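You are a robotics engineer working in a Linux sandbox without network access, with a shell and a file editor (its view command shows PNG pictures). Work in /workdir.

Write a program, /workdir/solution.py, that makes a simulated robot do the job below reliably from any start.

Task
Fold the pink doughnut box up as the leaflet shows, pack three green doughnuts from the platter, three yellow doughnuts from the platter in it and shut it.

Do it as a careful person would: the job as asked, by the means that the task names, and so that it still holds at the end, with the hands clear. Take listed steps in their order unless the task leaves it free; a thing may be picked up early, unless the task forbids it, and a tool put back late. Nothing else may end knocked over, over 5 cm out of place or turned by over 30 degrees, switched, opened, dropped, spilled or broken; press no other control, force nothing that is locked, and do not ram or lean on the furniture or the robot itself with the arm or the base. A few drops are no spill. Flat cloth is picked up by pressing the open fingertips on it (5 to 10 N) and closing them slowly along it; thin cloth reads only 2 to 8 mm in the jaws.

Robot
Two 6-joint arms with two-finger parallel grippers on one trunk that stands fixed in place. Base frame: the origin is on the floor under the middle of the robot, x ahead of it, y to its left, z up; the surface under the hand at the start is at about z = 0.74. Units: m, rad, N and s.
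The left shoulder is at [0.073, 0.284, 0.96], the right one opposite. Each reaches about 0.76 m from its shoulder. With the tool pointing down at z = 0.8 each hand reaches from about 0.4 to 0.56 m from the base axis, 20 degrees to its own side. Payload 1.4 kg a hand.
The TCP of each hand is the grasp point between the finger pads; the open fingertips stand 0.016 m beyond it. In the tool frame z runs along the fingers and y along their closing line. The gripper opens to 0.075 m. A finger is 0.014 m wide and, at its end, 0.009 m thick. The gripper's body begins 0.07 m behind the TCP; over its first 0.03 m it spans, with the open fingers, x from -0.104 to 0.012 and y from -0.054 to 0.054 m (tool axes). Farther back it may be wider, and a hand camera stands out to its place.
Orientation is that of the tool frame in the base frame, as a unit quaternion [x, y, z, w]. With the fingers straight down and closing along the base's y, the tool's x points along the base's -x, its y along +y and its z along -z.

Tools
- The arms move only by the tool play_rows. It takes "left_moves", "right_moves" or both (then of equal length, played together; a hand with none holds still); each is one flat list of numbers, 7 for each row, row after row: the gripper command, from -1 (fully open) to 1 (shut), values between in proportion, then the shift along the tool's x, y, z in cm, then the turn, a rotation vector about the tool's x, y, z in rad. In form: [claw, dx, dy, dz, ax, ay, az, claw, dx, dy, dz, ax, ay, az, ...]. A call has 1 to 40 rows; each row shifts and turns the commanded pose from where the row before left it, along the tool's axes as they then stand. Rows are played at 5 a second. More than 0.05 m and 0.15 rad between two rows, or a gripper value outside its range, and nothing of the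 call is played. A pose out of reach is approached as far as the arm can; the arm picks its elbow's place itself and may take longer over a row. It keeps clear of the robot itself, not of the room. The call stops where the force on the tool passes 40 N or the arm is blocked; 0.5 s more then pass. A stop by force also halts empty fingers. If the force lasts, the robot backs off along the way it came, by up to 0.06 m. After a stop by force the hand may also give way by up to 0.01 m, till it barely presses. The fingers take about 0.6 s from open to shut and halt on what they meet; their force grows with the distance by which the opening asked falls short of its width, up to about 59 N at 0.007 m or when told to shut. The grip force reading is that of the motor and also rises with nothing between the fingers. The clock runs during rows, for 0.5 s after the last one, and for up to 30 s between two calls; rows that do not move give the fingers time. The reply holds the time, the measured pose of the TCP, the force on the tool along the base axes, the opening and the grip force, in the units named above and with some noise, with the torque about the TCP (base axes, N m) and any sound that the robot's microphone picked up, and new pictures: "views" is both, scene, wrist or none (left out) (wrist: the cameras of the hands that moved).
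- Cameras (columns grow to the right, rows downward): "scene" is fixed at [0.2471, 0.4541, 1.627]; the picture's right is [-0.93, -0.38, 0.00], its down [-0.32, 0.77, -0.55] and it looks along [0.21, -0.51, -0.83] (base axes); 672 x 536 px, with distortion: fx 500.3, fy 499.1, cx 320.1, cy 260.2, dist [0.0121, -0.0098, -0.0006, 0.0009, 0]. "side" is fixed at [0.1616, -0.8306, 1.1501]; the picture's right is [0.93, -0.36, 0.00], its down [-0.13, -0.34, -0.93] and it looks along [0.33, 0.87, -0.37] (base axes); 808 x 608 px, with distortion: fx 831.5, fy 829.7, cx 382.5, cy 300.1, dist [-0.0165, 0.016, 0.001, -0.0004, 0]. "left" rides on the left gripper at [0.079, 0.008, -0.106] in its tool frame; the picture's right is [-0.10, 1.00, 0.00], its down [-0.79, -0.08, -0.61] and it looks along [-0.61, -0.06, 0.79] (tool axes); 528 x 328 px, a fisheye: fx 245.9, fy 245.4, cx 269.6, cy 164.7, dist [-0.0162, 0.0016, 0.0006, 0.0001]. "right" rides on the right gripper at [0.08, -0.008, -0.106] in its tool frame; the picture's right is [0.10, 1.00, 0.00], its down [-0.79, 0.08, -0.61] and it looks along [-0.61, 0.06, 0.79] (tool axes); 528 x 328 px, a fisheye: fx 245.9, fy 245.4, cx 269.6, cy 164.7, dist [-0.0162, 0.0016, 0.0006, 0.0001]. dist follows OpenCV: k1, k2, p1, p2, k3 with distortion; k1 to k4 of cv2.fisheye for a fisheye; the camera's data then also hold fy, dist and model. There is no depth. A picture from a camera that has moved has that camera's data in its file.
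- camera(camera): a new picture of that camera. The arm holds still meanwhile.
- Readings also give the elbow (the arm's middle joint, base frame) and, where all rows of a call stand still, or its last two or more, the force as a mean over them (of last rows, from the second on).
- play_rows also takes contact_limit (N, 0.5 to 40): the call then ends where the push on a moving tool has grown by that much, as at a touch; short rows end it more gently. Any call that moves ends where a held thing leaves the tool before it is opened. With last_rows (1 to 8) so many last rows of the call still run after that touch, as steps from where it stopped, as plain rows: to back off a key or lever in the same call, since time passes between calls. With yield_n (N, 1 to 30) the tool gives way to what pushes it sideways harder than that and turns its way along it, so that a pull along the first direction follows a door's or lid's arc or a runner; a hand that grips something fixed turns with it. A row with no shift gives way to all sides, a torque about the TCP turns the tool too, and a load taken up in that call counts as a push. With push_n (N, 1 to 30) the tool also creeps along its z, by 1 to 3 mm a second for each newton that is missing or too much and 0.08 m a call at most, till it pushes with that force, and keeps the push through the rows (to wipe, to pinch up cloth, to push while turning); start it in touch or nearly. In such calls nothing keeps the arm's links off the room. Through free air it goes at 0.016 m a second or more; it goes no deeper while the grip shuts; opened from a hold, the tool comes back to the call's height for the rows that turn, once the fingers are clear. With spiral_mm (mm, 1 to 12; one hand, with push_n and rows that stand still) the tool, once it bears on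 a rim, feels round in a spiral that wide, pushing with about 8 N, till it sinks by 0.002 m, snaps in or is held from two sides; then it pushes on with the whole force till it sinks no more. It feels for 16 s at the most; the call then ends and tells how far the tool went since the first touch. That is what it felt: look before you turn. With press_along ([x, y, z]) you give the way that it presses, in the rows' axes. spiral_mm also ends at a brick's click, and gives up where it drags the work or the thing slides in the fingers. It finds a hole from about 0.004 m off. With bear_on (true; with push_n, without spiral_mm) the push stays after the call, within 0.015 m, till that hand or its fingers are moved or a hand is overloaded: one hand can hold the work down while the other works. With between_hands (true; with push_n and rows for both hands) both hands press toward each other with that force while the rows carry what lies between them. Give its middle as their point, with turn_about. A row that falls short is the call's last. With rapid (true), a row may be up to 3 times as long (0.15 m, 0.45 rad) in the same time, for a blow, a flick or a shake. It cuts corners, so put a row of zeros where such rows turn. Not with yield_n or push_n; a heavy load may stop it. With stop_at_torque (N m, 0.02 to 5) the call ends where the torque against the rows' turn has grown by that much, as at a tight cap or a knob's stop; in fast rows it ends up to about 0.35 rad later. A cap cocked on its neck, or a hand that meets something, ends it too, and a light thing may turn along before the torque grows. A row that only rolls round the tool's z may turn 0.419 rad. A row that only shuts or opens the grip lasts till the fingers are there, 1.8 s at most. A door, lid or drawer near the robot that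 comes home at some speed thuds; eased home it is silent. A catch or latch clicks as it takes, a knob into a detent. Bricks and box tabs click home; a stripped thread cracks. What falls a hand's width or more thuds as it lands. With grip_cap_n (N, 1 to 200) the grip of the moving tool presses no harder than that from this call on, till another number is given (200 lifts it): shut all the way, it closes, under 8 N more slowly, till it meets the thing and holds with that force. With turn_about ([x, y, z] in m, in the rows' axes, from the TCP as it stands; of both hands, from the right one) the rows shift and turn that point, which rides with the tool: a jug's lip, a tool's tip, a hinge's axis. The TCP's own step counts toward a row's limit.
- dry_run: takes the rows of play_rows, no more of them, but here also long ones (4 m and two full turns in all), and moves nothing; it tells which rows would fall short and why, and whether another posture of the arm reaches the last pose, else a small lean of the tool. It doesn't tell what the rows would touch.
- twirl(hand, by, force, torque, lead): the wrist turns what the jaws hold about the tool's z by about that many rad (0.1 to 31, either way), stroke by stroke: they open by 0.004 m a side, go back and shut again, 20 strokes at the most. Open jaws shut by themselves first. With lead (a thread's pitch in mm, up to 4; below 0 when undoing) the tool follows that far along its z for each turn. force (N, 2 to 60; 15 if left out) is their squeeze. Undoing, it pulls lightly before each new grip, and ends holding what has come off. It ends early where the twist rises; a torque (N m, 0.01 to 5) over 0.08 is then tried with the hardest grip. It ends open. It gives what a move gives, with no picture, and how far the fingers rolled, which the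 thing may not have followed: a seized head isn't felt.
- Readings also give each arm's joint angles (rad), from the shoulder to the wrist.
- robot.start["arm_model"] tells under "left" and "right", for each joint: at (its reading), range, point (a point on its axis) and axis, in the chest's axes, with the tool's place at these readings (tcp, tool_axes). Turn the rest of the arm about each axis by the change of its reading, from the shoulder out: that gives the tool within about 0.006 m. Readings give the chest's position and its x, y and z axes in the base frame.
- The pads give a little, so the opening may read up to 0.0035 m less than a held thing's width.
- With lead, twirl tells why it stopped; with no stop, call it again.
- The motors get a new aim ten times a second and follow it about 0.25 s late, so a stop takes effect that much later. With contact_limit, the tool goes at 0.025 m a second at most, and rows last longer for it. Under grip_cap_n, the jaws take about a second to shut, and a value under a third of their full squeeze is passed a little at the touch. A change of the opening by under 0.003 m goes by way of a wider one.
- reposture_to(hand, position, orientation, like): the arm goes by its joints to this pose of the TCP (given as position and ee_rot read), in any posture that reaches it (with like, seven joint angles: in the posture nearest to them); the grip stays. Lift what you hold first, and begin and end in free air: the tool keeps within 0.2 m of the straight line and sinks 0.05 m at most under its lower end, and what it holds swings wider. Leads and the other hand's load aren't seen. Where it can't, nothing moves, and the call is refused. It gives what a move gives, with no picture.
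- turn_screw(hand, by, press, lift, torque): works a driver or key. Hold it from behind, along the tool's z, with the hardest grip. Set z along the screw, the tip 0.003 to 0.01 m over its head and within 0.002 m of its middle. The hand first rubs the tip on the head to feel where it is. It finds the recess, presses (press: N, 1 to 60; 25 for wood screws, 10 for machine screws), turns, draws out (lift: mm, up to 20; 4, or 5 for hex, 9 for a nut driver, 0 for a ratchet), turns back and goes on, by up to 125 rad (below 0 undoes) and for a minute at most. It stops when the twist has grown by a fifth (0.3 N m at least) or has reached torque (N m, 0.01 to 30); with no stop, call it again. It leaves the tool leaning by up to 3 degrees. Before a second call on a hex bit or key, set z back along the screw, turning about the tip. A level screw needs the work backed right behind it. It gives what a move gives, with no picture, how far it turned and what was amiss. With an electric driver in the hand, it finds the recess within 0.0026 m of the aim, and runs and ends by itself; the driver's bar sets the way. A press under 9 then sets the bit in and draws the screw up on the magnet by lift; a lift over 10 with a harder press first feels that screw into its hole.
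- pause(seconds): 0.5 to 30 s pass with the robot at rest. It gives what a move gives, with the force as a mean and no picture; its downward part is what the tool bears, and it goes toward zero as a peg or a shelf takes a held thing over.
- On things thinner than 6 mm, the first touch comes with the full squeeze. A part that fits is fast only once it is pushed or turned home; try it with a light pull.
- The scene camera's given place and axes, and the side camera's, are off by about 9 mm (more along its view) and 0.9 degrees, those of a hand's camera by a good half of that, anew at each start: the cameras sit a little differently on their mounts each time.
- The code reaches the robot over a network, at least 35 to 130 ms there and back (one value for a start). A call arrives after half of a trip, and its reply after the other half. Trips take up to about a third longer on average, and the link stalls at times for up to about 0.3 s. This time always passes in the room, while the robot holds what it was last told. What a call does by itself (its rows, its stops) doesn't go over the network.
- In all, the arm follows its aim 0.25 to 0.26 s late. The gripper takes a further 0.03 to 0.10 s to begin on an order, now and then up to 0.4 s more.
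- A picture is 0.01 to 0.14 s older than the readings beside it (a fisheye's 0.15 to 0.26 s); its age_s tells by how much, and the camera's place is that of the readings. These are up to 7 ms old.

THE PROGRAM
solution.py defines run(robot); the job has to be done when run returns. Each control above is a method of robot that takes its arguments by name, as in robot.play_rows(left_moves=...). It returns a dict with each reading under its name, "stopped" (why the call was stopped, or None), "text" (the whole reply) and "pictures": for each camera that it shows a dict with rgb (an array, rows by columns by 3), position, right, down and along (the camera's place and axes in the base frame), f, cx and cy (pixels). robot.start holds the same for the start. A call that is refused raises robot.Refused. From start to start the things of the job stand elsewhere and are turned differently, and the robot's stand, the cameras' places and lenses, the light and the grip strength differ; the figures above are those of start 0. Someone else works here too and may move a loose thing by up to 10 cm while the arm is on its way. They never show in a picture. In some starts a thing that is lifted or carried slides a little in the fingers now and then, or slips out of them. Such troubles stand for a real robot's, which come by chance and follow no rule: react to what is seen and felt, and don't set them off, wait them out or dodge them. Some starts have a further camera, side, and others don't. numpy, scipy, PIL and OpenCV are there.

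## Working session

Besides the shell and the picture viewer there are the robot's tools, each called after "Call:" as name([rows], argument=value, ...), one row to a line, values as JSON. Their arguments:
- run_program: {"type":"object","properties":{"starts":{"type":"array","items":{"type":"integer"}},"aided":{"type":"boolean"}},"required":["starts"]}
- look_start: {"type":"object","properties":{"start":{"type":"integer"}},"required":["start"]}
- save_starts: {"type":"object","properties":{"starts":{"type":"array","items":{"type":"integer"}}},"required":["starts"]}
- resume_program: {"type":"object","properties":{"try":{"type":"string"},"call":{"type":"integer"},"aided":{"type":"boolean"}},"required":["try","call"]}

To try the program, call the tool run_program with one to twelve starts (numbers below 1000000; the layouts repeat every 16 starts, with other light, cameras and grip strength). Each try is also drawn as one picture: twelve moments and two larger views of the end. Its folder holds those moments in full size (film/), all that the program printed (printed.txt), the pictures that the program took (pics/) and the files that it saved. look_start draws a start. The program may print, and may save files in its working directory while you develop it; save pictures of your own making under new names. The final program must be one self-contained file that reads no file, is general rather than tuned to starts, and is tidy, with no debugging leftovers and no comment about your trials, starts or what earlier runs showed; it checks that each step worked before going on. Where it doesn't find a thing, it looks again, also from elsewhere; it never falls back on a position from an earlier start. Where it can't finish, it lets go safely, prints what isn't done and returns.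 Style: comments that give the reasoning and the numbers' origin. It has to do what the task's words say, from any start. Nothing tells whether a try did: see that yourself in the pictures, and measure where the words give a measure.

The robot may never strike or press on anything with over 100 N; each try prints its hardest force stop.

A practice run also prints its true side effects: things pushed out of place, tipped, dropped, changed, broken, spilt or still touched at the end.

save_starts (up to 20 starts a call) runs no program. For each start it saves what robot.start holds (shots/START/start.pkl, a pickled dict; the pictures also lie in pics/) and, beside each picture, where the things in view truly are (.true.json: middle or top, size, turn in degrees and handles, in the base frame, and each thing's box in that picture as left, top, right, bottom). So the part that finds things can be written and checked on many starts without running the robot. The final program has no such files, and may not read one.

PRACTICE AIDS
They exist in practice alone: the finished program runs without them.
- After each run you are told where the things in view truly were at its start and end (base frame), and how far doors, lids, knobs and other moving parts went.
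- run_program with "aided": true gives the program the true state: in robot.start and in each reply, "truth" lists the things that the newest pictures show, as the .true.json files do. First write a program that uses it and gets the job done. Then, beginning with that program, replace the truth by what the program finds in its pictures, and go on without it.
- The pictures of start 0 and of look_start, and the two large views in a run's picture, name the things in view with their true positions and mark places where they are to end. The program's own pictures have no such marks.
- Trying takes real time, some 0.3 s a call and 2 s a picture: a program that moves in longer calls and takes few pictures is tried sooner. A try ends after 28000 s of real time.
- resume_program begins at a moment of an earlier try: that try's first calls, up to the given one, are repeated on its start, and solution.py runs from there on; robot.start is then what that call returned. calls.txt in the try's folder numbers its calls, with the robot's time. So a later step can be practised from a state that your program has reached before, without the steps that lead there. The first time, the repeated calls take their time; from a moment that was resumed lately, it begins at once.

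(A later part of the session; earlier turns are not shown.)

Call:
run_program(starts=[319,313,310,320,321,322,323,325,328,331], aided=true)

```text
start 319: the program ran to its end; ended at 1256 s after 318 calls; force stops 0; side effects: none; picture: runs/099_start319/film.png
truly, at the start (base frame, m): pink doughnut box middle [0.499, 0.125, 0.741], turned -4.0 degrees; green doughnut middle [0.407, -0.294, 0.755], turned 163.0 degrees; pink doughnut box inside top [0.5, 0.127, 0.743], turned -4.0 degrees; green doughnut middle [0.452, -0.144, 0.755], turned 88.0 degrees; green doughnut middle [0.504, -0.241, 0.755], turned 16.0 degrees; yellow doughnut middle [0.482, -0.316, 0.755], turned -125.0 degrees; yellow doughnut middle [0.43, -0.219, 0.755], turned -55.0 degrees; yellow doughnut middle [0.527, -0.166, 0.755], turned 158.0 degrees; platter middle [0.467, -0.23, 0.746], turned -17.0 degrees; pink doughnut box left front ear middle [0.359, 0.027, 0.741], turned to -0.0 degrees (shut 90.0, open 0.0); pink doughnut box left side middle [0.366, 0.135, 0.741], turned to 0.0 degrees (shut 90.0, open 0.0); pink doughnut box left back ear middle [0.374, 0.24, 0.741], turned to 0.0 degrees (shut 90.0, open 0.0); pink doughnut box front wall middle [0.492, 0.019, 0.741], turned to -0.0 degrees (shut 90.0, open 0.0); pink doughnut box wall top middle [0.49, -0.009, 0.741], turned to -0.0 degrees (shut 90.0, open 0.0); pink doughnut box inner wall middle [0.488, -0.036, 0.741], turned to -0.0 degrees (shut 90.0, open 0.0); purple t-shirt middle [0.475, -0.573, 0.77]
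truly, at the end (base frame, m): pink doughnut box middle [0.406, 0.058, 0.741], turned -3.0 degrees; green doughnut middle [0.465, 0.093, 0.754], turned 37.0 degrees; pink doughnut box inside top [0.406, 0.06, 0.743], turned -3.0 degrees; green doughnut middle [0.341, 0.098, 0.754], turned 112.0 degrees; green doughnut middle [0.47, 0.028, 0.754], turned 103.0 degrees; yellow doughnut middle [0.337, 0.032, 0.754], turned -96.0 degrees; yellow doughnut middle [0.403, 0.093, 0.754], turned 131.0 degrees; yellow doughnut middle [0.405, 0.031, 0.754], turned -86.0 degrees; platter middle [0.464, -0.232, 0.746], turned -16.0 degrees; purple t-shirt middle [0.475, -0.573, 0.77]; washing basket middle [0.47, -0.565, 0.762], turned -90.0 degrees; pink doughnut box wall top middle [0.401, -0.02, 0.791], turned to 82.5 degrees (shut 90.0, open 0.0); pink doughnut box left back ear middle [0.329, 0.141, 0.766], turned to 89.9 degrees (shut 90.0, open 0.0); pink doughnut box front wall middle [0.401, -0.023, 0.766], turned to 89.5 degrees (shut 90.0, open 0.0); pink doughnut box inner wall middle [0.401, -0.016, 0.767], turned to 96.6 degrees (shut 90.0, open 0.0); pink doughnut box lid flap middle [0.402, -0.013, 0.764], turned to 88.2 degrees (shut 90.0, open 0.0)
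truly, parts that move: pink doughnut box left front ear turns from 90 (shut) to 0 (open) degrees: -0 at the start, -30.3 to 140.1 on the way, 89.6 at the end; pink doughnut box left side turns from 90 (shut) to 0 (open) degrees: 0 at the start, 0 to 148.7 on the way, 89.3 at the end; pink doughnut box left back ear turns from 90 (shut) to 0 (open) degrees: 0 at the start, -30.8 to 144.7 on the way, 89.9 at the end; pink doughnut box front wall turns from 90 (shut) to 0 (open) degrees: -0 at the start, -0 to 91.4 on the way, 89.5 at the end; pink doughnut box wall top turns from 90 (shut) to 0 (open) degrees: -0 at the start, -0 to 97 on the way, 82.5 at the end; pink doughnut box inner wall turns from 90 (shut) to 0 (open) degrees: -0 at the start, -0 to 108.3 on the way, 96.6 at the end; pink doughnut box left lid wing turns from 90 (shut) to 0 (open) degrees: 0 at the start, 0 to 143.9 on the way, 87.9 at the end; pink doughnut box lid turns from 90 (shut) to 0 (open) degrees: 0 at the start, -0.5 to 92.1 on the way, 92.1 at the end
ALL DONE

start 313: the program ran to its end; ended at 1192 s after 308 calls; force stops 1, the hardest at 40 N; side effects: none; picture: runs/099_start313/film.png
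truly, at the start (base frame, m): pink doughnut box middle [0.399, 0.183, 0.741], turned 3.0 degrees; green doughnut middle [0.341, -0.255, 0.755], turned -73.0 degrees; pink doughnut box inside top [0.399, 0.184, 0.743], turned 3.0 degrees; green doughnut middle [0.288, -0.158, 0.755], turned 74.0 degrees; green doughnut middle [0.437, -0.201, 0.755], turned -2.0 degrees; yellow doughnut middle [0.266, -0.233, 0.755], turned 145.0 degrees; yellow doughnut middle [0.416, -0.276, 0.755], turned 69.0 degrees; yellow doughnut middle [0.363, -0.18, 0.755], turned -144.0 degrees; platter middle [0.352, -0.217, 0.746], turned -106.0 degrees; pink doughnut box left front ear middle [0.27, 0.069, 0.741], turned to -0.0 degrees (shut 90.0, open 0.0); pink doughnut box left side middle [0.265, 0.176, 0.741], turned to 0.0 degrees (shut 90.0, open 0.0); pink doughnut box wall top middle [0.405, 0.049, 0.741], turned to -0.0 degrees (shut 90.0, open 0.0); pink doughnut box front wall middle [0.404, 0.076, 0.741], turned to -0.0 degrees (shut 90.0, open 0.0); pink doughnut box inner wall middle [0.406, 0.021, 0.741], turned to -0.0 degrees (shut 90.0, open 0.0); pink doughnut box left back ear middle [0.26, 0.282, 0.741], turned to 0.0 degrees (shut 90.0, open 0.0); pink doughnut box back wall middle [0.394, 0.289, 0.741], turned to -0.0 degrees (shut 90.0, open 0.0)
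truly, at the end (base frame, m): pink doughnut box middle [0.355, 0.063, 0.741], turned -2.0 degrees; green doughnut middle [0.415, 0.091, 0.754], turned 85.0 degrees; pink doughnut box inside top [0.355, 0.065, 0.743], turned -2.0 degrees; green doughnut middle [0.289, 0.099, 0.754], turned -136.0 degrees; green doughnut middle [0.414, 0.035, 0.754], turned 88.0 degrees; yellow doughnut middle [0.287, 0.034, 0.754], turned 6.0 degrees; yellow doughnut middle [0.36, 0.098, 0.754], turned 131.0 degrees; yellow doughnut middle [0.354, 0.037, 0.754], turned -22.0 degrees; platter middle [0.352, -0.217, 0.746], turned -106.0 degrees; purple t-shirt middle [0.375, -0.523, 0.77]; washing basket middle [0.37, -0.515, 0.762], turned -90.0 degrees; pink doughnut box wall top middle [0.352, -0.016, 0.791], turned to 80.4 degrees (shut 90.0, open 0.0); pink doughnut box left front ear middle [0.272, -0.012, 0.766], turned to 89.6 degrees (shut 90.0, open 0.0); pink doughnut box front wall middle [0.352, -0.019, 0.766], turned to 89.5 degrees (shut 90.0, open 0.0); pink doughnut box inner wall middle [0.352, -0.012, 0.768], turned to 98.7 degrees (shut 90.0, open 0.0); pink doughnut box lid flap middle [0.352, -0.008, 0.764], turned to 87.9 degrees (shut 90.0, open 0.0)
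truly, parts that move: pink doughnut box left front ear turns from 90 (shut) to 0 (open) degrees: -0 at the start, -31.2 to 144.1 on the way, 89.6 at the end; pink doughnut box left side turns from 90 (shut) to 0 (open) degrees: 0 at the start, 0 to 148.9 on the way, 89.3 at the end; pink doughnut box wall top turns from 90 (shut) to 0 (open) degrees: -0 at the start, -0 to 97.5 on the way, 80.4 at the end; pink doughnut box front wall turns from 90 (shut) to 0 (open) degrees: -0 at the start, -0 to 90.6 on the way, 89.5 at the end; pink doughnut box inner wall turns from 90 (shut) to 0 (open) degrees: -0 at the start, -0 to 110.2 on the way, 98.7 at the end; pink doughnut box left back ear turns from 90 (shut) to 0 (open) degrees: 0 at the start, -31.7 to 144.6 on the way, 85.1 at the end; pink doughnut box back wall turns from 90 (shut) to 0 (open) degrees: -0 at the start, -1.6 to 90.5 on the way, 90.5 at the end; pink doughnut box left lid wing turns from 90 (shut) to 0 (open) degrees: 0 at the start, 0 to 143.5 on the way, 87.9 at the end
ALL DONE

start 310: the program ran to its end; ended at 1347 s after 363 calls; force stops 3, the hardest at 40 N; side effects: none; picture: runs/099_start310/film.png
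truly, at the start (base frame, m): pink doughnut box middle [0.41, 0.333, 0.741], turned 7.0 degrees; green doughnut middle [0.388, -0.13, 0.755], turned -53.0 degrees; pink doughnut box inside top [0.41, 0.335, 0.743], turned 7.0 degrees; green doughnut middle [0.305, -0.057, 0.755], turned 94.0 degrees; green doughnut middle [0.46, -0.046, 0.755], turned 18.0 degrees; yellow doughnut middle [0.383, -0.052, 0.755], turned -124.0 degrees; yellow doughnut middle [0.31, -0.135, 0.755], turned 165.0 degrees; yellow doughnut middle [0.466, -0.124, 0.755], turned 89.0 degrees; purple t-shirt middle [0.375, -0.473, 0.77]; washing basket middle [0.37, -0.465, 0.762], turned -90.0 degrees; pink doughnut box left front ear middle [0.291, 0.21, 0.741], turned to -0.0 degrees (shut 90.0, open 0.0); pink doughnut box wall top middle [0.427, 0.2, 0.741], turned to -0.0 degrees (shut 90.0, open 0.0); pink doughnut box inner wall middle [0.431, 0.173, 0.741], turned to -0.0 degrees (shut 90.0, open 0.0); pink doughnut box front wall middle [0.424, 0.228, 0.741], turned to -0.0 degrees (shut 90.0, open 0.0); pink doughnut box left side middle [0.278, 0.316, 0.741], turned to 0.0 degrees (shut 90.0, open 0.0); pink doughnut box left back ear middle [0.265, 0.421, 0.741], turned to 0.0 degrees (shut 90.0, open 0.0)
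truly, at the end (base frame, m): pink doughnut box middle [0.354, 0.098, 0.741], turned -4.0 degrees; green doughnut middle [0.419, 0.135, 0.754], turned 4.0 degrees; pink doughnut box inside top [0.354, 0.099, 0.743], turned -4.0 degrees; green doughnut middle [0.287, 0.136, 0.754], turned 136.0 degrees; green doughnut middle [0.415, 0.069, 0.754], turned 106.0 degrees; yellow doughnut middle [0.283, 0.071, 0.754], turned -3.0 degrees; yellow doughnut middle [0.353, 0.13, 0.754], turned 142.0 degrees; yellow doughnut middle [0.351, 0.073, 0.754], turned 167.0 degrees; purple t-shirt middle [0.375, -0.473, 0.77]; washing basket middle [0.37, -0.465, 0.762], turned -90.0 degrees; platter middle [0.385, -0.091, 0.746], turned -86.0 degrees; pink doughnut box left back ear middle [0.278, 0.182, 0.766], turned to 89.8 degrees (shut 90.0, open 0.0); pink doughnut box back wall middle [0.36, 0.179, 0.766], turned to 90.3 degrees (shut 90.0, open 0.0); pink doughnut box right back ear middle [0.441, 0.17, 0.766], turned to 89.8 degrees (shut 90.0, open 0.0); pink doughnut box wall top middle [0.348, 0.019, 0.791], turned to 79.9 degrees (shut 90.0, open 0.0); pink doughnut box front wall middle [0.348, 0.016, 0.766], turned to 89.5 degrees (shut 90.0, open 0.0)
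truly, parts that move: pink doughnut box left front ear turns from 90 (shut) to 0 (open) degrees: -0 at the start, -25.8 to 144.7 on the way, 89.6 at the end; pink doughnut box wall top turns from 90 (shut) to 0 (open) degrees: -0 at the start, -0.1 to 97.3 on the way, 79.9 at the end; pink doughnut box inner wall turns from 90 (shut) to 0 (open) degrees: -0 at the start, -0 to 110.1 on the way, 99.1 at the end; pink doughnut box front wall turns from 90 (shut) to 0 (open) degrees: -0 at the start, -0 to 91.2 on the way, 89.5 at the end; pink doughnut box left side turns from 90 (shut) to 0 (open) degrees: 0 at the start, 0 to 146.9 on the way, 89.1 at the end; pink doughnut box left back ear turns from 90 (shut) to 0 (open) degrees: 0 at the start, -26.2 to 145.8 on the way, 89.8 at the end; pink doughnut box back wall turns from 90 (shut) to 0 (open) degrees: -0 at the start, -1.6 to 90.5 on the way, 90.3 at the end; pink doughnut box left lid wing turns from 90 (shut) to 0 (open) degrees: 0 at the start, 0 to 142.9 on the way, 87.8 at the end
ALL DONE

start 320: the program ran to its end; ended at 1274 s after 321 calls; force stops 2, the hardest at 40 N; side effects: none; picture: runs/099_start320/film.png
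truly, at the start (base frame, m): pink doughnut box middle [0.498, 0.026, 0.741], turned -1.0 degrees; green doughnut middle [0.426, -0.252, 0.755], turned 73.0 degrees; pink doughnut box inside top [0.498, 0.027, 0.743], turned -1.0 degrees; green doughnut middle [0.478, -0.349, 0.755], turned -74.0 degrees; green doughnut middle [0.576, -0.296, 0.755], turned -3.0 degrees; yellow doughnut middle [0.553, -0.371, 0.755], turned 68.0 degrees; yellow doughnut middle [0.501, -0.274, 0.755], turned -145.0 degrees; yellow doughnut middle [0.404, -0.326, 0.755], turned 144.0 degrees; pink doughnut box left front ear middle [0.363, -0.08, 0.741], turned to -0.0 degrees (shut 90.0, open 0.0); pink doughnut box left side middle [0.364, 0.027, 0.741], turned to 0.0 degrees (shut 90.0, open 0.0); pink doughnut box left back ear middle [0.365, 0.133, 0.741], turned to 0.0 degrees (shut 90.0, open 0.0); pink doughnut box front wall middle [0.497, -0.081, 0.741], turned to -0.0 degrees (shut 90.0, open 0.0); platter middle [0.49, -0.311, 0.746], turned -107.0 degrees; pink doughnut box wall top middle [0.496, -0.108, 0.741], turned to -0.0 degrees (shut 90.0, open 0.0); pink doughnut box inner wall middle [0.496, -0.136, 0.741], turned to -0.0 degrees (shut 90.0, open 0.0); pink doughnut box back wall middle [0.499, 0.132, 0.741], turned to -0.0 degrees (shut 90.0, open 0.0)
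truly, at the end (base frame, m): pink doughnut box middle [0.407, 0.069, 0.741], turned -1.0 degrees; green doughnut middle [0.47, 0.099, 0.754], turned -5.0 degrees; pink doughnut box inside top [0.407, 0.071, 0.743], turned -1.0 degrees; green doughnut middle [0.338, 0.107, 0.754], turned -137.0 degrees; green doughnut middle [0.468, 0.042, 0.754], turned 89.0 degrees; yellow doughnut middle [0.341, 0.038, 0.754], turned 6.0 degrees; yellow doughnut middle [0.404, 0.103, 0.754], turned -13.0 degrees; yellow doughnut middle [0.403, 0.042, 0.754], turned 157.0 degrees; platter middle [0.49, -0.311, 0.746], turned -107.0 degrees; pink doughnut box left front ear middle [0.326, -0.008, 0.766], turned to 89.6 degrees (shut 90.0, open 0.0); pink doughnut box wall top middle [0.406, -0.009, 0.791], turned to 80.6 degrees (shut 90.0, open 0.0); purple t-shirt middle [0.475, -0.623, 0.77]; pink doughnut box left back ear middle [0.327, 0.149, 0.766], turned to 89.6 degrees (shut 90.0, open 0.0); washing basket middle [0.47, -0.615, 0.762], turned -90.0 degrees; pink doughnut box front wall middle [0.406, -0.012, 0.766], turned to 89.5 degrees (shut 90.0, open 0.0); pink doughnut box inner wall middle [0.406, -0.005, 0.768], turned to 98.5 degrees (shut 90.0, open 0.0)
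truly, parts that move: pink doughnut box left front ear turns from 90 (shut) to 0 (open) degrees: -0 at the start, -34.7 to 145.3 on the way, 89.6 at the end; pink doughnut box left side turns from 90 (shut) to 0 (open) degrees: 0 at the start, 0 to 149.7 on the way, 89.4 at the end; pink doughnut box left back ear turns from 90 (shut) to 0 (open) degrees: 0 at the start, -35.1 to 145.1 on the way, 89.6 at the end; pink doughnut box front wall turns from 90 (shut) to 0 (open) degrees: -0 at the start, -0 to 91 on the way, 89.5 at the end; pink doughnut box wall top turns from 90 (shut) to 0 (open) degrees: -0 at the start, -0 to 98.6 on the way, 80.6 at the end; pink doughnut box inner wall turns from 90 (shut) to 0 (open) degrees: -0 at the start, -0 to 110.6 on the way, 98.5 at the end; pink doughnut box back wall turns from 90 (shut) to 0 (open) degrees: -0 at the start, -1.6 to 87.7 on the way, 87.7 at the end; pink doughnut box left lid wing turns from 90 (shut) to 0 (open) degrees: 0 at the start, 0 to 147.2 on the way, 87.9 at the end
ALL DONE

start 321: the program ran to its end; ended at 1244 s after 319 calls; force stops 0; side effects: none; picture: runs/099_start321/film.png
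truly, at the start (base frame, m): pink doughnut box middle [0.381, 0.263, 0.741], turned -7.0 degrees; green doughnut middle [0.352, -0.08, 0.755], turned -164.0 degrees; pink doughnut box inside top [0.382, 0.264, 0.743], turned -7.0 degrees; green doughnut middle [0.428, 0.001, 0.755], turned 125.0 degrees; green doughnut middle [0.508, -0.074, 0.755], turned -88.0 degrees; yellow doughnut middle [0.35, -0.002, 0.755], turned -93.0 degrees; yellow doughnut middle [0.506, 0.004, 0.755], turned -17.0 degrees; yellow doughnut middle [0.43, -0.077, 0.755], turned 54.0 degrees; purple t-shirt middle [0.375, -0.423, 0.77]; washing basket middle [0.37, -0.415, 0.762], turned -90.0 degrees; pink doughnut box front wall middle [0.368, 0.157, 0.741], turned to -0.0 degrees (shut 90.0, open 0.0); pink doughnut box left side middle [0.249, 0.28, 0.741], turned to 0.0 degrees (shut 90.0, open 0.0); pink doughnut box wall top middle [0.364, 0.13, 0.741], turned to -0.0 degrees (shut 90.0, open 0.0); pink doughnut box left front ear middle [0.235, 0.173, 0.741], turned to -0.0 degrees (shut 90.0, open 0.0); pink doughnut box inner wall middle [0.36, 0.103, 0.741], turned to -0.0 degrees (shut 90.0, open 0.0); pink doughnut box back wall middle [0.395, 0.368, 0.741], turned to -0.0 degrees (shut 90.0, open 0.0)
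truly, at the end (base frame, m): pink doughnut box middle [0.349, 0.15, 0.741], turned 3.0 degrees; green doughnut middle [0.412, 0.187, 0.754], turned -99.0 degrees; pink doughnut box inside top [0.349, 0.151, 0.743], turned 3.0 degrees; green doughnut middle [0.286, 0.19, 0.754], turned 125.0 degrees; green doughnut middle [0.413, 0.126, 0.754], turned -163.0 degrees; yellow doughnut middle [0.281, 0.121, 0.754], turned -6.0 degrees; yellow doughnut middle [0.346, 0.184, 0.754], turned -92.0 degrees; yellow doughnut middle [0.351, 0.122, 0.754], turned -123.0 degrees; purple t-shirt middle [0.375, -0.423, 0.77]; washing basket middle [0.37, -0.415, 0.762], turned -90.0 degrees; pink doughnut box left back ear middle [0.264, 0.224, 0.766], turned to 89.8 degrees (shut 90.0, open 0.0); pink doughnut box back wall middle [0.346, 0.231, 0.766], turned to 90.3 degrees (shut 90.0, open 0.0); pink doughnut box right back ear middle [0.427, 0.231, 0.766], turned to 89.8 degrees (shut 90.0, open 0.0); pink doughnut box lid middle [0.349, 0.154, 0.787], turned to 92.2 degrees (shut 90.0, open 0.0); pink doughnut box left lid wing middle [0.244, 0.147, 0.768], turned to 87.9 degrees (shut 90.0, open 0.0); pink doughnut box left side middle [0.24, 0.145, 0.766], turned to 89.5 degrees (shut 90.0, open 0.0)
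truly, parts that move: pink doughnut box front wall turns from 90 (shut) to 0 (open) degrees: -0 at the start, -0 to 90.7 on the way, 89.5 at the end; pink doughnut box left side turns from 90 (shut) to 0 (open) degrees: 0 at the start, 0 to 148.7 on the way, 89.5 at the end; pink doughnut box wall top turns from 90 (shut) to 0 (open) degrees: -0 at the start, -0 to 97.6 on the way, 82.3 at the end; pink doughnut box left front ear turns from 90 (shut) to 0 (open) degrees: -0 at the start, -30.6 to 142.3 on the way, 89.6 at the end; pink doughnut box inner wall turns from 90 (shut) to 0 (open) degrees: -0 at the start, -0 to 107.3 on the way, 96.7 at the end; pink doughnut box back wall turns from 90 (shut) to 0 (open) degrees: -0 at the start, -1.5 to 90.5 on the way, 90.3 at the end; pink doughnut box left back ear turns from 90 (shut) to 0 (open) degrees: 0 at the start, -31.1 to 144.3 on the way, 89.8 at the end; pink doughnut box left lid wing turns from 90 (shut) to 0 (open) degrees: 0 at the start, 0 to 143.5 on the way, 87.9 at the end
ALL DONE

start 322: the program ran to its end; ended at 1281 s after 330 calls; force stops 0; side effects: none; picture: runs/099_start322/film.png
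truly, at the start (base frame, m): pink doughnut box middle [0.403, 0.178, 0.741], turned -12.0 degrees; green doughnut middle [0.382, -0.198, 0.755], turned -28.0 degrees; pink doughnut box inside top [0.403, 0.18, 0.743], turned -12.0 degrees; green doughnut middle [0.276, -0.167, 0.755], turned 119.0 degrees; green doughnut middle [0.413, -0.092, 0.755], turned 43.0 degrees; yellow doughnut middle [0.45, -0.161, 0.755], turned 114.0 degrees; yellow doughnut middle [0.313, -0.236, 0.755], turned -170.0 degrees; yellow doughnut middle [0.344, -0.13, 0.755], turned -99.0 degrees; pink doughnut box left front ear middle [0.25, 0.1, 0.741], turned to -0.0 degrees (shut 90.0, open 0.0); pink doughnut box front wall middle [0.381, 0.074, 0.741], turned to -0.0 degrees (shut 90.0, open 0.0); pink doughnut box wall top middle [0.376, 0.047, 0.741], turned to -0.0 degrees (shut 90.0, open 0.0); pink doughnut box left side middle [0.272, 0.205, 0.741], turned to 0.0 degrees (shut 90.0, open 0.0); pink doughnut box inner wall middle [0.37, 0.02, 0.741], turned to -0.0 degrees (shut 90.0, open 0.0); platter middle [0.363, -0.164, 0.746], turned -61.0 degrees; pink doughnut box left back ear middle [0.294, 0.309, 0.741], turned to 0.0 degrees (shut 90.0, open 0.0); pink doughnut box back wall middle [0.424, 0.282, 0.741], turned to -0.0 degrees (shut 90.0, open 0.0)
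truly, at the end (base frame, m): pink doughnut box middle [0.335, 0.064, 0.741], turned -4.0 degrees; green doughnut middle [0.396, 0.102, 0.754], turned 90.0 degrees; pink doughnut box inside top [0.335, 0.066, 0.743], turned -4.0 degrees; green doughnut middle [0.398, 0.037, 0.754], turned -2.0 degrees; yellow doughnut middle [0.333, 0.097, 0.754], turned -159.0 degrees; yellow doughnut middle [0.336, 0.037, 0.754], turned 69.0 degrees; purple t-shirt middle [0.375, -0.523, 0.77]; washing basket middle [0.37, -0.515, 0.762], turned -90.0 degrees; platter middle [0.358, -0.163, 0.746], turned -61.0 degrees; pink doughnut box wall top middle [0.329, -0.014, 0.791], turned to 82.0 degrees (shut 90.0, open 0.0); pink doughnut box left back ear middle [0.259, 0.149, 0.766], turned to 89.7 degrees (shut 90.0, open 0.0); pink doughnut box front wall middle [0.329, -0.017, 0.766], turned to 89.5 degrees (shut 90.0, open 0.0); pink doughnut box back wall middle [0.341, 0.146, 0.766], turned to 90.1 degrees (shut 90.0, open 0.0); pink doughnut box left front ear middle [0.249, -0.008, 0.766], turned to 89.6 degrees (shut 90.0, open 0.0); pink doughnut box inner wall middle [0.329, -0.01, 0.767], turned to 97.0 degrees (shut 90.0, open 0.0); pink doughnut box lid flap middle [0.329, -0.007, 0.764], turned to 88.1 degrees (shut 90.0, open 0.0)
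truly, parts that move: pink doughnut box left front ear turns from 90 (shut) to 0 (open) degrees: -0 at the start, -29.2 to 142.2 on the way, 89.6 at the end; pink doughnut box front wall turns from 90 (shut) to 0 (open) degrees: -0 at the start, -0 to 90.9 on the way, 89.5 at the end; pink doughnut box wall top turns from 90 (shut) to 0 (open) degrees: -0 at the start, -0 to 97.6 on the way, 82 at the end; pink doughnut box left side turns from 90 (shut) to 0 (open) degrees: 0 at the start, 0 to 148.4 on the way, 89 at the end; pink doughnut box inner wall turns from 90 (shut) to 0 (open) degrees: -0 at the start, -0 to 105.9 on the way, 97 at the end; pink doughnut box left back ear turns from 90 (shut) to 0 (open) degrees: 0 at the start, -29.8 to 144.6 on the way, 89.7 at the end; pink doughnut box back wall turns from 90 (shut) to 0 (open) degrees: -0 at the start, -1.7 to 90.5 on the way, 90.1 at the end; pink doughnut box left lid wing turns from 90 (shut) to 0 (open) degrees: 0 at the start, 0 to 143.6 on the way, 87.5 at the end
ALL DONE

start 323: the program ran to its end; ended at 1266 s after 329 calls; force stops 1, the hardest at 40 N; side effects: none; picture: runs/099_start323/film.png
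truly, at the start (base frame, m): pink doughnut box middle [0.355, 0.124, 0.741], turned -8.0 degrees; green doughnut middle [0.46, -0.286, 0.755], turned -77.0 degrees; pink doughnut box inside top [0.356, 0.126, 0.743], turned -8.0 degrees; green doughnut middle [0.464, -0.13, 0.755], turned -1.0 degrees; green doughnut middle [0.384, -0.206, 0.755], turned -148.0 degrees; yellow doughnut middle [0.462, -0.208, 0.755], turned 141.0 degrees; yellow doughnut middle [0.382, -0.284, 0.755], turned -6.0 degrees; yellow doughnut middle [0.386, -0.128, 0.755], turned 70.0 degrees; pink doughnut box front wall middle [0.341, 0.018, 0.741], turned to -0.0 degrees (shut 90.0, open 0.0); platter middle [0.423, -0.207, 0.746], turned 179.0 degrees; pink doughnut box wall top middle [0.338, -0.009, 0.741], turned to -0.0 degrees (shut 90.0, open 0.0); pink doughnut box inner wall middle [0.334, -0.036, 0.741], turned to -0.0 degrees (shut 90.0, open 0.0); pink doughnut box left front ear middle [0.209, 0.035, 0.741], turned to -0.0 degrees (shut 90.0, open 0.0); pink doughnut box left side middle [0.223, 0.141, 0.741], turned to 0.0 degrees (shut 90.0, open 0.0); pink doughnut box back wall middle [0.369, 0.229, 0.741], turned to -0.0 degrees (shut 90.0, open 0.0); pink doughnut box right front ear middle [0.474, 0.0, 0.741], turned to -0.0 degrees (shut 90.0, open 0.0)
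truly, at the end (base frame, m): pink doughnut box middle [0.353, 0.081, 0.741], turned 5.0 degrees; green doughnut middle [0.412, 0.12, 0.754], turned 77.0 degrees; pink doughnut box inside top [0.353, 0.083, 0.743], turned 5.0 degrees; green doughnut middle [0.281, 0.114, 0.754], turned -136.0 degrees; green doughnut middle [0.427, 0.053, 0.754], turned 137.0 degrees; yellow doughnut middle [0.289, 0.045, 0.754], turned -175.0 degrees; yellow doughnut middle [0.35, 0.115, 0.754], turned 116.0 degrees; yellow doughnut middle [0.356, 0.054, 0.754], turned 8.0 degrees; platter middle [0.423, -0.207, 0.746], turned 179.0 degrees; purple t-shirt middle [0.325, -0.573, 0.77]; washing basket middle [0.32, -0.565, 0.762], turned -90.0 degrees; pink doughnut box left front ear middle [0.281, -0.004, 0.766], turned to 89.6 degrees (shut 90.0, open 0.0); pink doughnut box wall top middle [0.361, 0.003, 0.791], turned to 80.2 degrees (shut 90.0, open 0.0); pink doughnut box left back ear middle [0.265, 0.152, 0.766], turned to 89.6 degrees (shut 90.0, open 0.0); pink doughnut box back wall middle [0.346, 0.163, 0.766], turned to 89.7 degrees (shut 90.0, open 0.0); pink doughnut box front wall middle [0.361, 0.0, 0.766], turned to 89.5 degrees (shut 90.0, open 0.0)
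truly, parts that move: pink doughnut box front wall turns from 90 (shut) to 0 (open) degrees: -0 at the start, -0 to 90.8 on the way, 89.5 at the end; pink doughnut box wall top turns from 90 (shut) to 0 (open) degrees: -0 at the start, -0 to 97.4 on the way, 80.2 at the end; pink doughnut box inner wall turns from 90 (shut) to 0 (open) degrees: -0 at the start, -0 to 110.6 on the way, 98.8 at the end; pink doughnut box left front ear turns from 90 (shut) to 0 (open) degrees: -0 at the start, -31.1 to 143 on the way, 89.6 at the end; pink doughnut box left side turns from 90 (shut) to 0 (open) degrees: 0 at the start, 0 to 148.8 on the way, 89 at the end; pink doughnut box back wall turns from 90 (shut) to 0 (open) degrees: -0 at the start, -1.6 to 90.5 on the way, 89.7 at the end; pink doughnut box right front ear turns from 90 (shut) to 0 (open) degrees: -0 at the start, -41.8 to 137.8 on the way, 89.6 at the end; pink doughnut box left lid wing turns from 90 (shut) to 0 (open) degrees: 0 at the start, 0 to 143.8 on the way, 87.8 at the end
ALL DONE

start 325: the program ran to its end; ended at 1256 s after 326 calls; force stops 1, the hardest at 40 N; side effects: none; picture: runs/099_start325/film.png
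truly, at the start (base frame, m): pink doughnut box middle [0.394, 0.25, 0.741], turned -16.0 degrees; green doughnut middle [0.322, -0.103, 0.755], turned -179.0 degrees; pink doughnut box inside top [0.395, 0.252, 0.743], turned -16.0 degrees; green doughnut middle [0.429, -0.077, 0.755], turned -32.0 degrees; green doughnut middle [0.347, -0.21, 0.755], turned -108.0 degrees; yellow doughnut middle [0.388, -0.143, 0.755], turned 110.0 degrees; yellow doughnut middle [0.281, -0.169, 0.755], turned -37.0 degrees; yellow doughnut middle [0.363, -0.036, 0.755], turned 39.0 degrees; platter middle [0.355, -0.123, 0.746], turned 148.0 degrees; pink doughnut box inner wall middle [0.349, 0.095, 0.741], turned to -0.0 degrees (shut 90.0, open 0.0); pink doughnut box wall top middle [0.357, 0.121, 0.741], turned to -0.0 degrees (shut 90.0, open 0.0); pink doughnut box front wall middle [0.365, 0.148, 0.741], turned to -0.0 degrees (shut 90.0, open 0.0); pink doughnut box left front ear middle [0.236, 0.184, 0.741], turned to -0.0 degrees (shut 90.0, open 0.0); pink doughnut box left side middle [0.266, 0.287, 0.741], turned to 0.0 degrees (shut 90.0, open 0.0); pink doughnut box right front ear middle [0.493, 0.11, 0.741], turned to -0.0 degrees (shut 90.0, open 0.0); pink doughnut box right side middle [0.523, 0.213, 0.741], turned to 0.0 degrees (shut 90.0, open 0.0)
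truly, at the end (base frame, m): pink doughnut box middle [0.353, 0.132, 0.741], turned 1.0 degrees; green doughnut middle [0.415, 0.167, 0.754], turned -105.0 degrees; pink doughnut box inside top [0.353, 0.134, 0.743], turned 1.0 degrees; green doughnut middle [0.281, 0.169, 0.754], turned -148.0 degrees; green doughnut middle [0.418, 0.109, 0.754], turned -77.0 degrees; yellow doughnut middle [0.289, 0.099, 0.754], turned 120.0 degrees; yellow doughnut middle [0.347, 0.171, 0.754], turned 174.0 degrees; yellow doughnut middle [0.355, 0.106, 0.754], turned -169.0 degrees; purple t-shirt middle [0.375, -0.523, 0.77]; washing basket middle [0.37, -0.515, 0.762], turned -90.0 degrees; platter middle [0.355, -0.123, 0.746], turned 148.0 degrees; pink doughnut box left back ear middle [0.27, 0.208, 0.766], turned to 89.7 degrees (shut 90.0, open 0.0); pink doughnut box back wall middle [0.351, 0.213, 0.766], turned to 90.2 degrees (shut 90.0, open 0.0); pink doughnut box right back ear middle [0.433, 0.212, 0.766], turned to 89.7 degrees (shut 90.0, open 0.0); pink doughnut box lid middle [0.353, 0.137, 0.787], turned to 92.2 degrees (shut 90.0, open 0.0); pink doughnut box left lid wing middle [0.248, 0.132, 0.768], turned to 87.9 degrees (shut 90.0, open 0.0)
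truly, parts that move: pink doughnut box inner wall turns from 90 (shut) to 0 (open) degrees: -0 at the start, -0 to 109.3 on the way, 96.4 at the end; pink doughnut box wall top turns from 90 (shut) to 0 (open) degrees: -0 at the start, -0 to 97.6 on the way, 82.7 at the end; pink doughnut box front wall turns from 90 (shut) to 0 (open) degrees: -0 at the start, -0 to 90.8 on the way, 89.5 at the end; pink doughnut box left front ear turns from 90 (shut) to 0 (open) degrees: -0 at the start, -31.9 to 143.1 on the way, 89.6 at the end; pink doughnut box left side turns from 90 (shut) to 0 (open) degrees: 0 at the start, 0 to 149 on the way, 89 at the end; pink doughnut box right front ear turns from 90 (shut) to 0 (open) degrees: -0 at the start, -42.2 to 136.7 on the way, 89.6 at the end; pink doughnut box right side turns from 90 (shut) to 0 (open) degrees: 0 at the start, 0 to 151.5 on the way, 88.8 at the end; pink doughnut box left back ear turns from 90 (shut) to 0 (open) degrees: 0 at the start, -32.4 to 144.6 on the way, 89.7 at the end
ALL DONE

start 328: the program ran to its end; ended at 1292 s after 326 calls; force stops 2, the hardest at 40 N; side effects: none; picture: runs/099_start328/film.png
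truly, at the start (base frame, m): pink doughnut box middle [0.456, 0.35, 0.741], turned 4.0 degrees; green doughnut middle [0.322, 0.01, 0.755], turned 119.0 degrees; pink doughnut box inside top [0.456, 0.351, 0.743], turned 4.0 degrees; green doughnut middle [0.362, -0.141, 0.755], turned -165.0 degrees; green doughnut middle [0.417, -0.046, 0.755], turned 48.0 degrees; yellow doughnut middle [0.437, -0.121, 0.755], turned -94.0 degrees; yellow doughnut middle [0.397, 0.03, 0.755], turned -170.0 degrees; yellow doughnut middle [0.342, -0.066, 0.755], turned -23.0 degrees; pink doughnut box left front ear middle [0.329, 0.234, 0.741], turned to -0.0 degrees (shut 90.0, open 0.0); purple t-shirt middle [0.425, -0.423, 0.77]; pink doughnut box left side middle [0.323, 0.341, 0.741], turned to 0.0 degrees (shut 90.0, open 0.0); pink doughnut box wall top middle [0.464, 0.216, 0.741], turned to -0.0 degrees (shut 90.0, open 0.0); pink doughnut box front wall middle [0.463, 0.243, 0.741], turned to -0.0 degrees (shut 90.0, open 0.0); pink doughnut box inner wall middle [0.466, 0.188, 0.741], turned to -0.0 degrees (shut 90.0, open 0.0); washing basket middle [0.42, -0.415, 0.762], turned -90.0 degrees; pink doughnut box left back ear middle [0.316, 0.447, 0.741], turned to 0.0 degrees (shut 90.0, open 0.0)
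truly, at the end (base frame, m): pink doughnut box middle [0.354, 0.194, 0.741], turned -2.0 degrees; green doughnut middle [0.413, 0.225, 0.754], turned 90.0 degrees; pink doughnut box inside top [0.354, 0.196, 0.743], turned -2.0 degrees; green doughnut middle [0.291, 0.227, 0.754], turned -121.0 degrees; green doughnut middle [0.418, 0.17, 0.754], turned 178.0 degrees; yellow doughnut middle [0.286, 0.162, 0.754], turned -79.0 degrees; yellow doughnut middle [0.352, 0.229, 0.754], turned -53.0 degrees; yellow doughnut middle [0.353, 0.167, 0.754], turned -95.0 degrees; purple t-shirt middle [0.425, -0.423, 0.77]; washing basket middle [0.42, -0.415, 0.762], turned -90.0 degrees; pink doughnut box left back ear middle [0.275, 0.275, 0.766], turned to 89.6 degrees (shut 90.0, open 0.0); pink doughnut box back wall middle [0.357, 0.275, 0.766], turned to 90.0 degrees (shut 90.0, open 0.0); pink doughnut box right back ear middle [0.438, 0.269, 0.766], turned to 89.6 degrees (shut 90.0, open 0.0); pink doughnut box lid middle [0.354, 0.199, 0.788], turned to 92.1 degrees (shut 90.0, open 0.0); pink doughnut box left lid wing middle [0.249, 0.2, 0.769], turned to 87.8 degrees (shut 90.0, open 0.0); pink doughnut box left side middle [0.245, 0.198, 0.766], turned to 89.5 degrees (shut 90.0, open 0.0)
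truly, parts that move: pink doughnut box left front ear turns from 90 (shut) to 0 (open) degrees: -0 at the start, -29.2 to 138.2 on the way, 89.6 at the end; pink doughnut box left side turns from 90 (shut) to 0 (open) degrees: 0 at the start, 0 to 148.4 on the way, 89.5 at the end; pink doughnut box wall top turns from 90 (shut) to 0 (open) degrees: -0 at the start, -0 to 97.5 on the way, 81.9 at the end; pink doughnut box front wall turns from 90 (shut) to 0 (open) degrees: -0 at the start, -0 to 91.5 on the way, 89.5 at the end; pink doughnut box inner wall turns from 90 (shut) to 0 (open) degrees: -0 at the start, -0 to 109.7 on the way, 97.2 at the end; pink doughnut box left back ear turns from 90 (shut) to 0 (open) degrees: 0 at the start, -29.7 to 144.9 on the way, 89.6 at the end; pink doughnut box right front ear turns from 90 (shut) to 0 (open) degrees: -0 at the start, -43.1 to 136 on the way, 89.6 at the end; pink doughnut box right side turns from 90 (shut) to 0 (open) degrees: 0 at the start, 0 to 151.7 on the way, 89.4 at the end
ALL DONE

start 331: the program ran to its end; ended at 1464 s after 396 calls; force stops 0; side effects: none; picture: runs/099_start331/film.png
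truly, at the start (base frame, m): pink doughnut box middle [0.334, 0.189, 0.741], turned 0.0 degrees; green doughnut middle [0.349, -0.064, 0.755], turned 123.0 degrees; pink doughnut box inside top [0.334, 0.191, 0.743], turned 0.0 degrees; green doughnut middle [0.426, -0.143, 0.755], turned -90.0 degrees; green doughnut middle [0.27, -0.142, 0.755], turned -166.0 degrees; yellow doughnut middle [0.271, -0.064, 0.755], turned -95.0 degrees; yellow doughnut middle [0.348, -0.142, 0.755], turned 52.0 degrees; yellow doughnut middle [0.427, -0.065, 0.755], turned -19.0 degrees; pink doughnut box front wall middle [0.334, 0.083, 0.741], turned to -0.0 degrees (shut 90.0, open 0.0); pink doughnut box wall top middle [0.334, 0.055, 0.741], turned to -0.0 degrees (shut 90.0, open 0.0); pink doughnut box inner wall middle [0.334, 0.027, 0.741], turned to -0.0 degrees (shut 90.0, open 0.0); pink doughnut box left front ear middle [0.2, 0.082, 0.741], turned to -0.0 degrees (shut 90.0, open 0.0); platter middle [0.348, -0.103, 0.746], turned 90.0 degrees; pink doughnut box right front ear middle [0.467, 0.081, 0.741], turned to -0.0 degrees (shut 90.0, open 0.0); pink doughnut box left side middle [0.201, 0.189, 0.741], turned to 0.0 degrees (shut 90.0, open 0.0); pink doughnut box right side middle [0.468, 0.189, 0.741], turned to 0.0 degrees (shut 90.0, open 0.0)
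truly, at the end (base frame, m): pink doughnut box middle [0.347, 0.078, 0.741], turned -2.0 degrees; green doughnut middle [0.42, 0.125, 0.754], turned -102.0 degrees; pink doughnut box inside top [0.347, 0.08, 0.743], turned -2.0 degrees; green doughnut middle [0.278, 0.114, 0.754], turned 152.0 degrees; green doughnut middle [0.408, 0.053, 0.754], turned 29.0 degrees; yellow doughnut middle [0.287, 0.052, 0.754], turned 178.0 degrees; yellow doughnut middle [0.348, 0.108, 0.754], turned -69.0 degrees; yellow doughnut middle [0.347, 0.043, 0.754], turned -4.0 degrees; purple t-shirt middle [0.325, -0.473, 0.77]; washing basket middle [0.32, -0.465, 0.762], turned -90.0 degrees; platter middle [0.345, -0.107, 0.746], turned 91.0 degrees; pink doughnut box left back ear middle [0.268, 0.159, 0.766], turned to 89.6 degrees (shut 90.0, open 0.0); pink doughnut box back wall middle [0.349, 0.16, 0.766], turned to 89.9 degrees (shut 90.0, open 0.0); pink doughnut box wall top middle [0.345, -0.001, 0.791], turned to 81.4 degrees (shut 90.0, open 0.0); pink doughnut box left front ear middle [0.265, 0.002, 0.766], turned to 89.6 degrees (shut 90.0, open 0.0); pink doughnut box front wall middle [0.345, -0.004, 0.766], turned to 89.5 degrees (shut 90.0, open 0.0)
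truly, parts that move: pink doughnut box front wall turns from 90 (shut) to 0 (open) degrees: -0 at the start, -0 to 90.7 on the way, 89.5 at the end; pink doughnut box wall top turns from 90 (shut) to 0 (open) degrees: -0 at the start, -0 to 97.6 on the way, 81.4 at the end; pink doughnut box inner wall turns from 90 (shut) to 0 (open) degrees: -0 at the start, -0 to 102.5 on the way, 97.7 at the end; pink doughnut box left front ear turns from 90 (shut) to 0 (open) degrees: -0 at the start, -29.1 to 143.3 on the way, 89.6 at the end; pink doughnut box right front ear turns from 90 (shut) to 0 (open) degrees: -0 at the start, -43.4 to 138.1 on the way, 89.6 at the end; pink doughnut box left side turns from 90 (shut) to 0 (open) degrees: 0 at the start, 0 to 148.4 on the way, 88.8 at the end; pink doughnut box right side turns from 90 (shut) to 0 (open) degrees: 0 at the start, 0 to 151.8 on the way, 90.1 at the end; pink doughnut box back wall turns from 90 (shut) to 0 (open) degrees: -0 at the start, -1.6 to 90.5 on the way, 89.9 at the end
ALL DONE
```

```bash
cd /workdir; cat dev/sumlog.py | head -30; python3 dev/sumlog.py 099 | cut -c1-250; grep -h -B1 -A3 "^      f " runs/099_start*/log.txt | cut -c1-150 | head -30; grep -c "SECOND GO" runs/099_start*/log.txt | grep -v ":0"
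```

```text
import sys,glob,re,collections
for d in sorted(glob.glob(f'runs/{sys.argv[1]}_*')):
    L=open(d+'/log.txt').read();c=collections.Counter(re.findall(r'^  \d+ (\w+) ',L,re.M))
    n=re.findall(r'nuts \d+ (.*)',L)
    print(d[5:],' '.join(f'{k}{v}' for k,v in c.items()),'| Again',L.count('Again'),'| last:',re.sub(r'\[[^]]*\]','',n[-1]) if n else '')
099_start310 pinch11 slide2 fold12 carry9 twist4 tilt1 latch1 roll1 lift_back1 raise_back1 pack_one6 shut1 | Again 0 | last: 6 in g g y y g y true g g g y y y
099_start313 slide2 pinch7 fold10 carry7 twist4 tilt1 latch1 roll1 lift_back1 raise_back1 pack_one6 shut1 | Again 0 | last: 6 in g g y y y g true g g g y y y
099_start319 pinch7 fold11 twist4 carry9 tilt1 latch1 roll1 lift_back1 raise_back1 pack_one6 shut1 | Again 0 | last: 6 in g g y y y g true g g g y y y
099_start320 slide2 pinch6 fold11 twist4 carry9 tilt1 latch1 roll1 lift_back1 raise_back1 pack_one6 shut1 | Again 0 | last: 6 in g g y y y g true g g g y y y
099_start321 slide2 pinch9 fold10 carry7 twist4 tilt1 latch1 roll1 lift_back1 raise_back1 pack_one6 shut1 | Again 0 | last: 6 in g g g y y y true g g g y y y
099_start322 pinch9 fold11 slide1 carry8 twist4 tilt1 latch1 roll1 lift_back1 raise_back1 pack_one8 shut1 | Again 1 | last: 6 in g g y y g y true g g g y y y
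099_start323 slide3 pinch8 fold10 carry9 twist4 tilt1 latch1 roll1 lift_back1 raise_back1 pack_one6 shut1 | Again 0 | last: 6 in g g g y y y true g g g y y y
099_start325 slide1 pinch9 fold11 twist4 carry8 tilt1 latch1 roll1 lift_back1 raise_back1 pack_one6 shut1 | Again 0 | last: 6 in g g y y g y true g g g y y y
099_start328 pinch7 fold10 slide1 carry9 twist4 tilt1 latch1 roll1 lift_back1 raise_back1 pack_one6 shut1 | Again 0 | last: 6 in g g g y y y true g g g y y y
099_start331 slide7 pinch14 fold13 carry10 twist4 tilt1 latch1 roll1 lift_back1 raise_back1 pack_one6 shut1 | Again 0 | last: 6 in g g g y y y true g g g y y y
```

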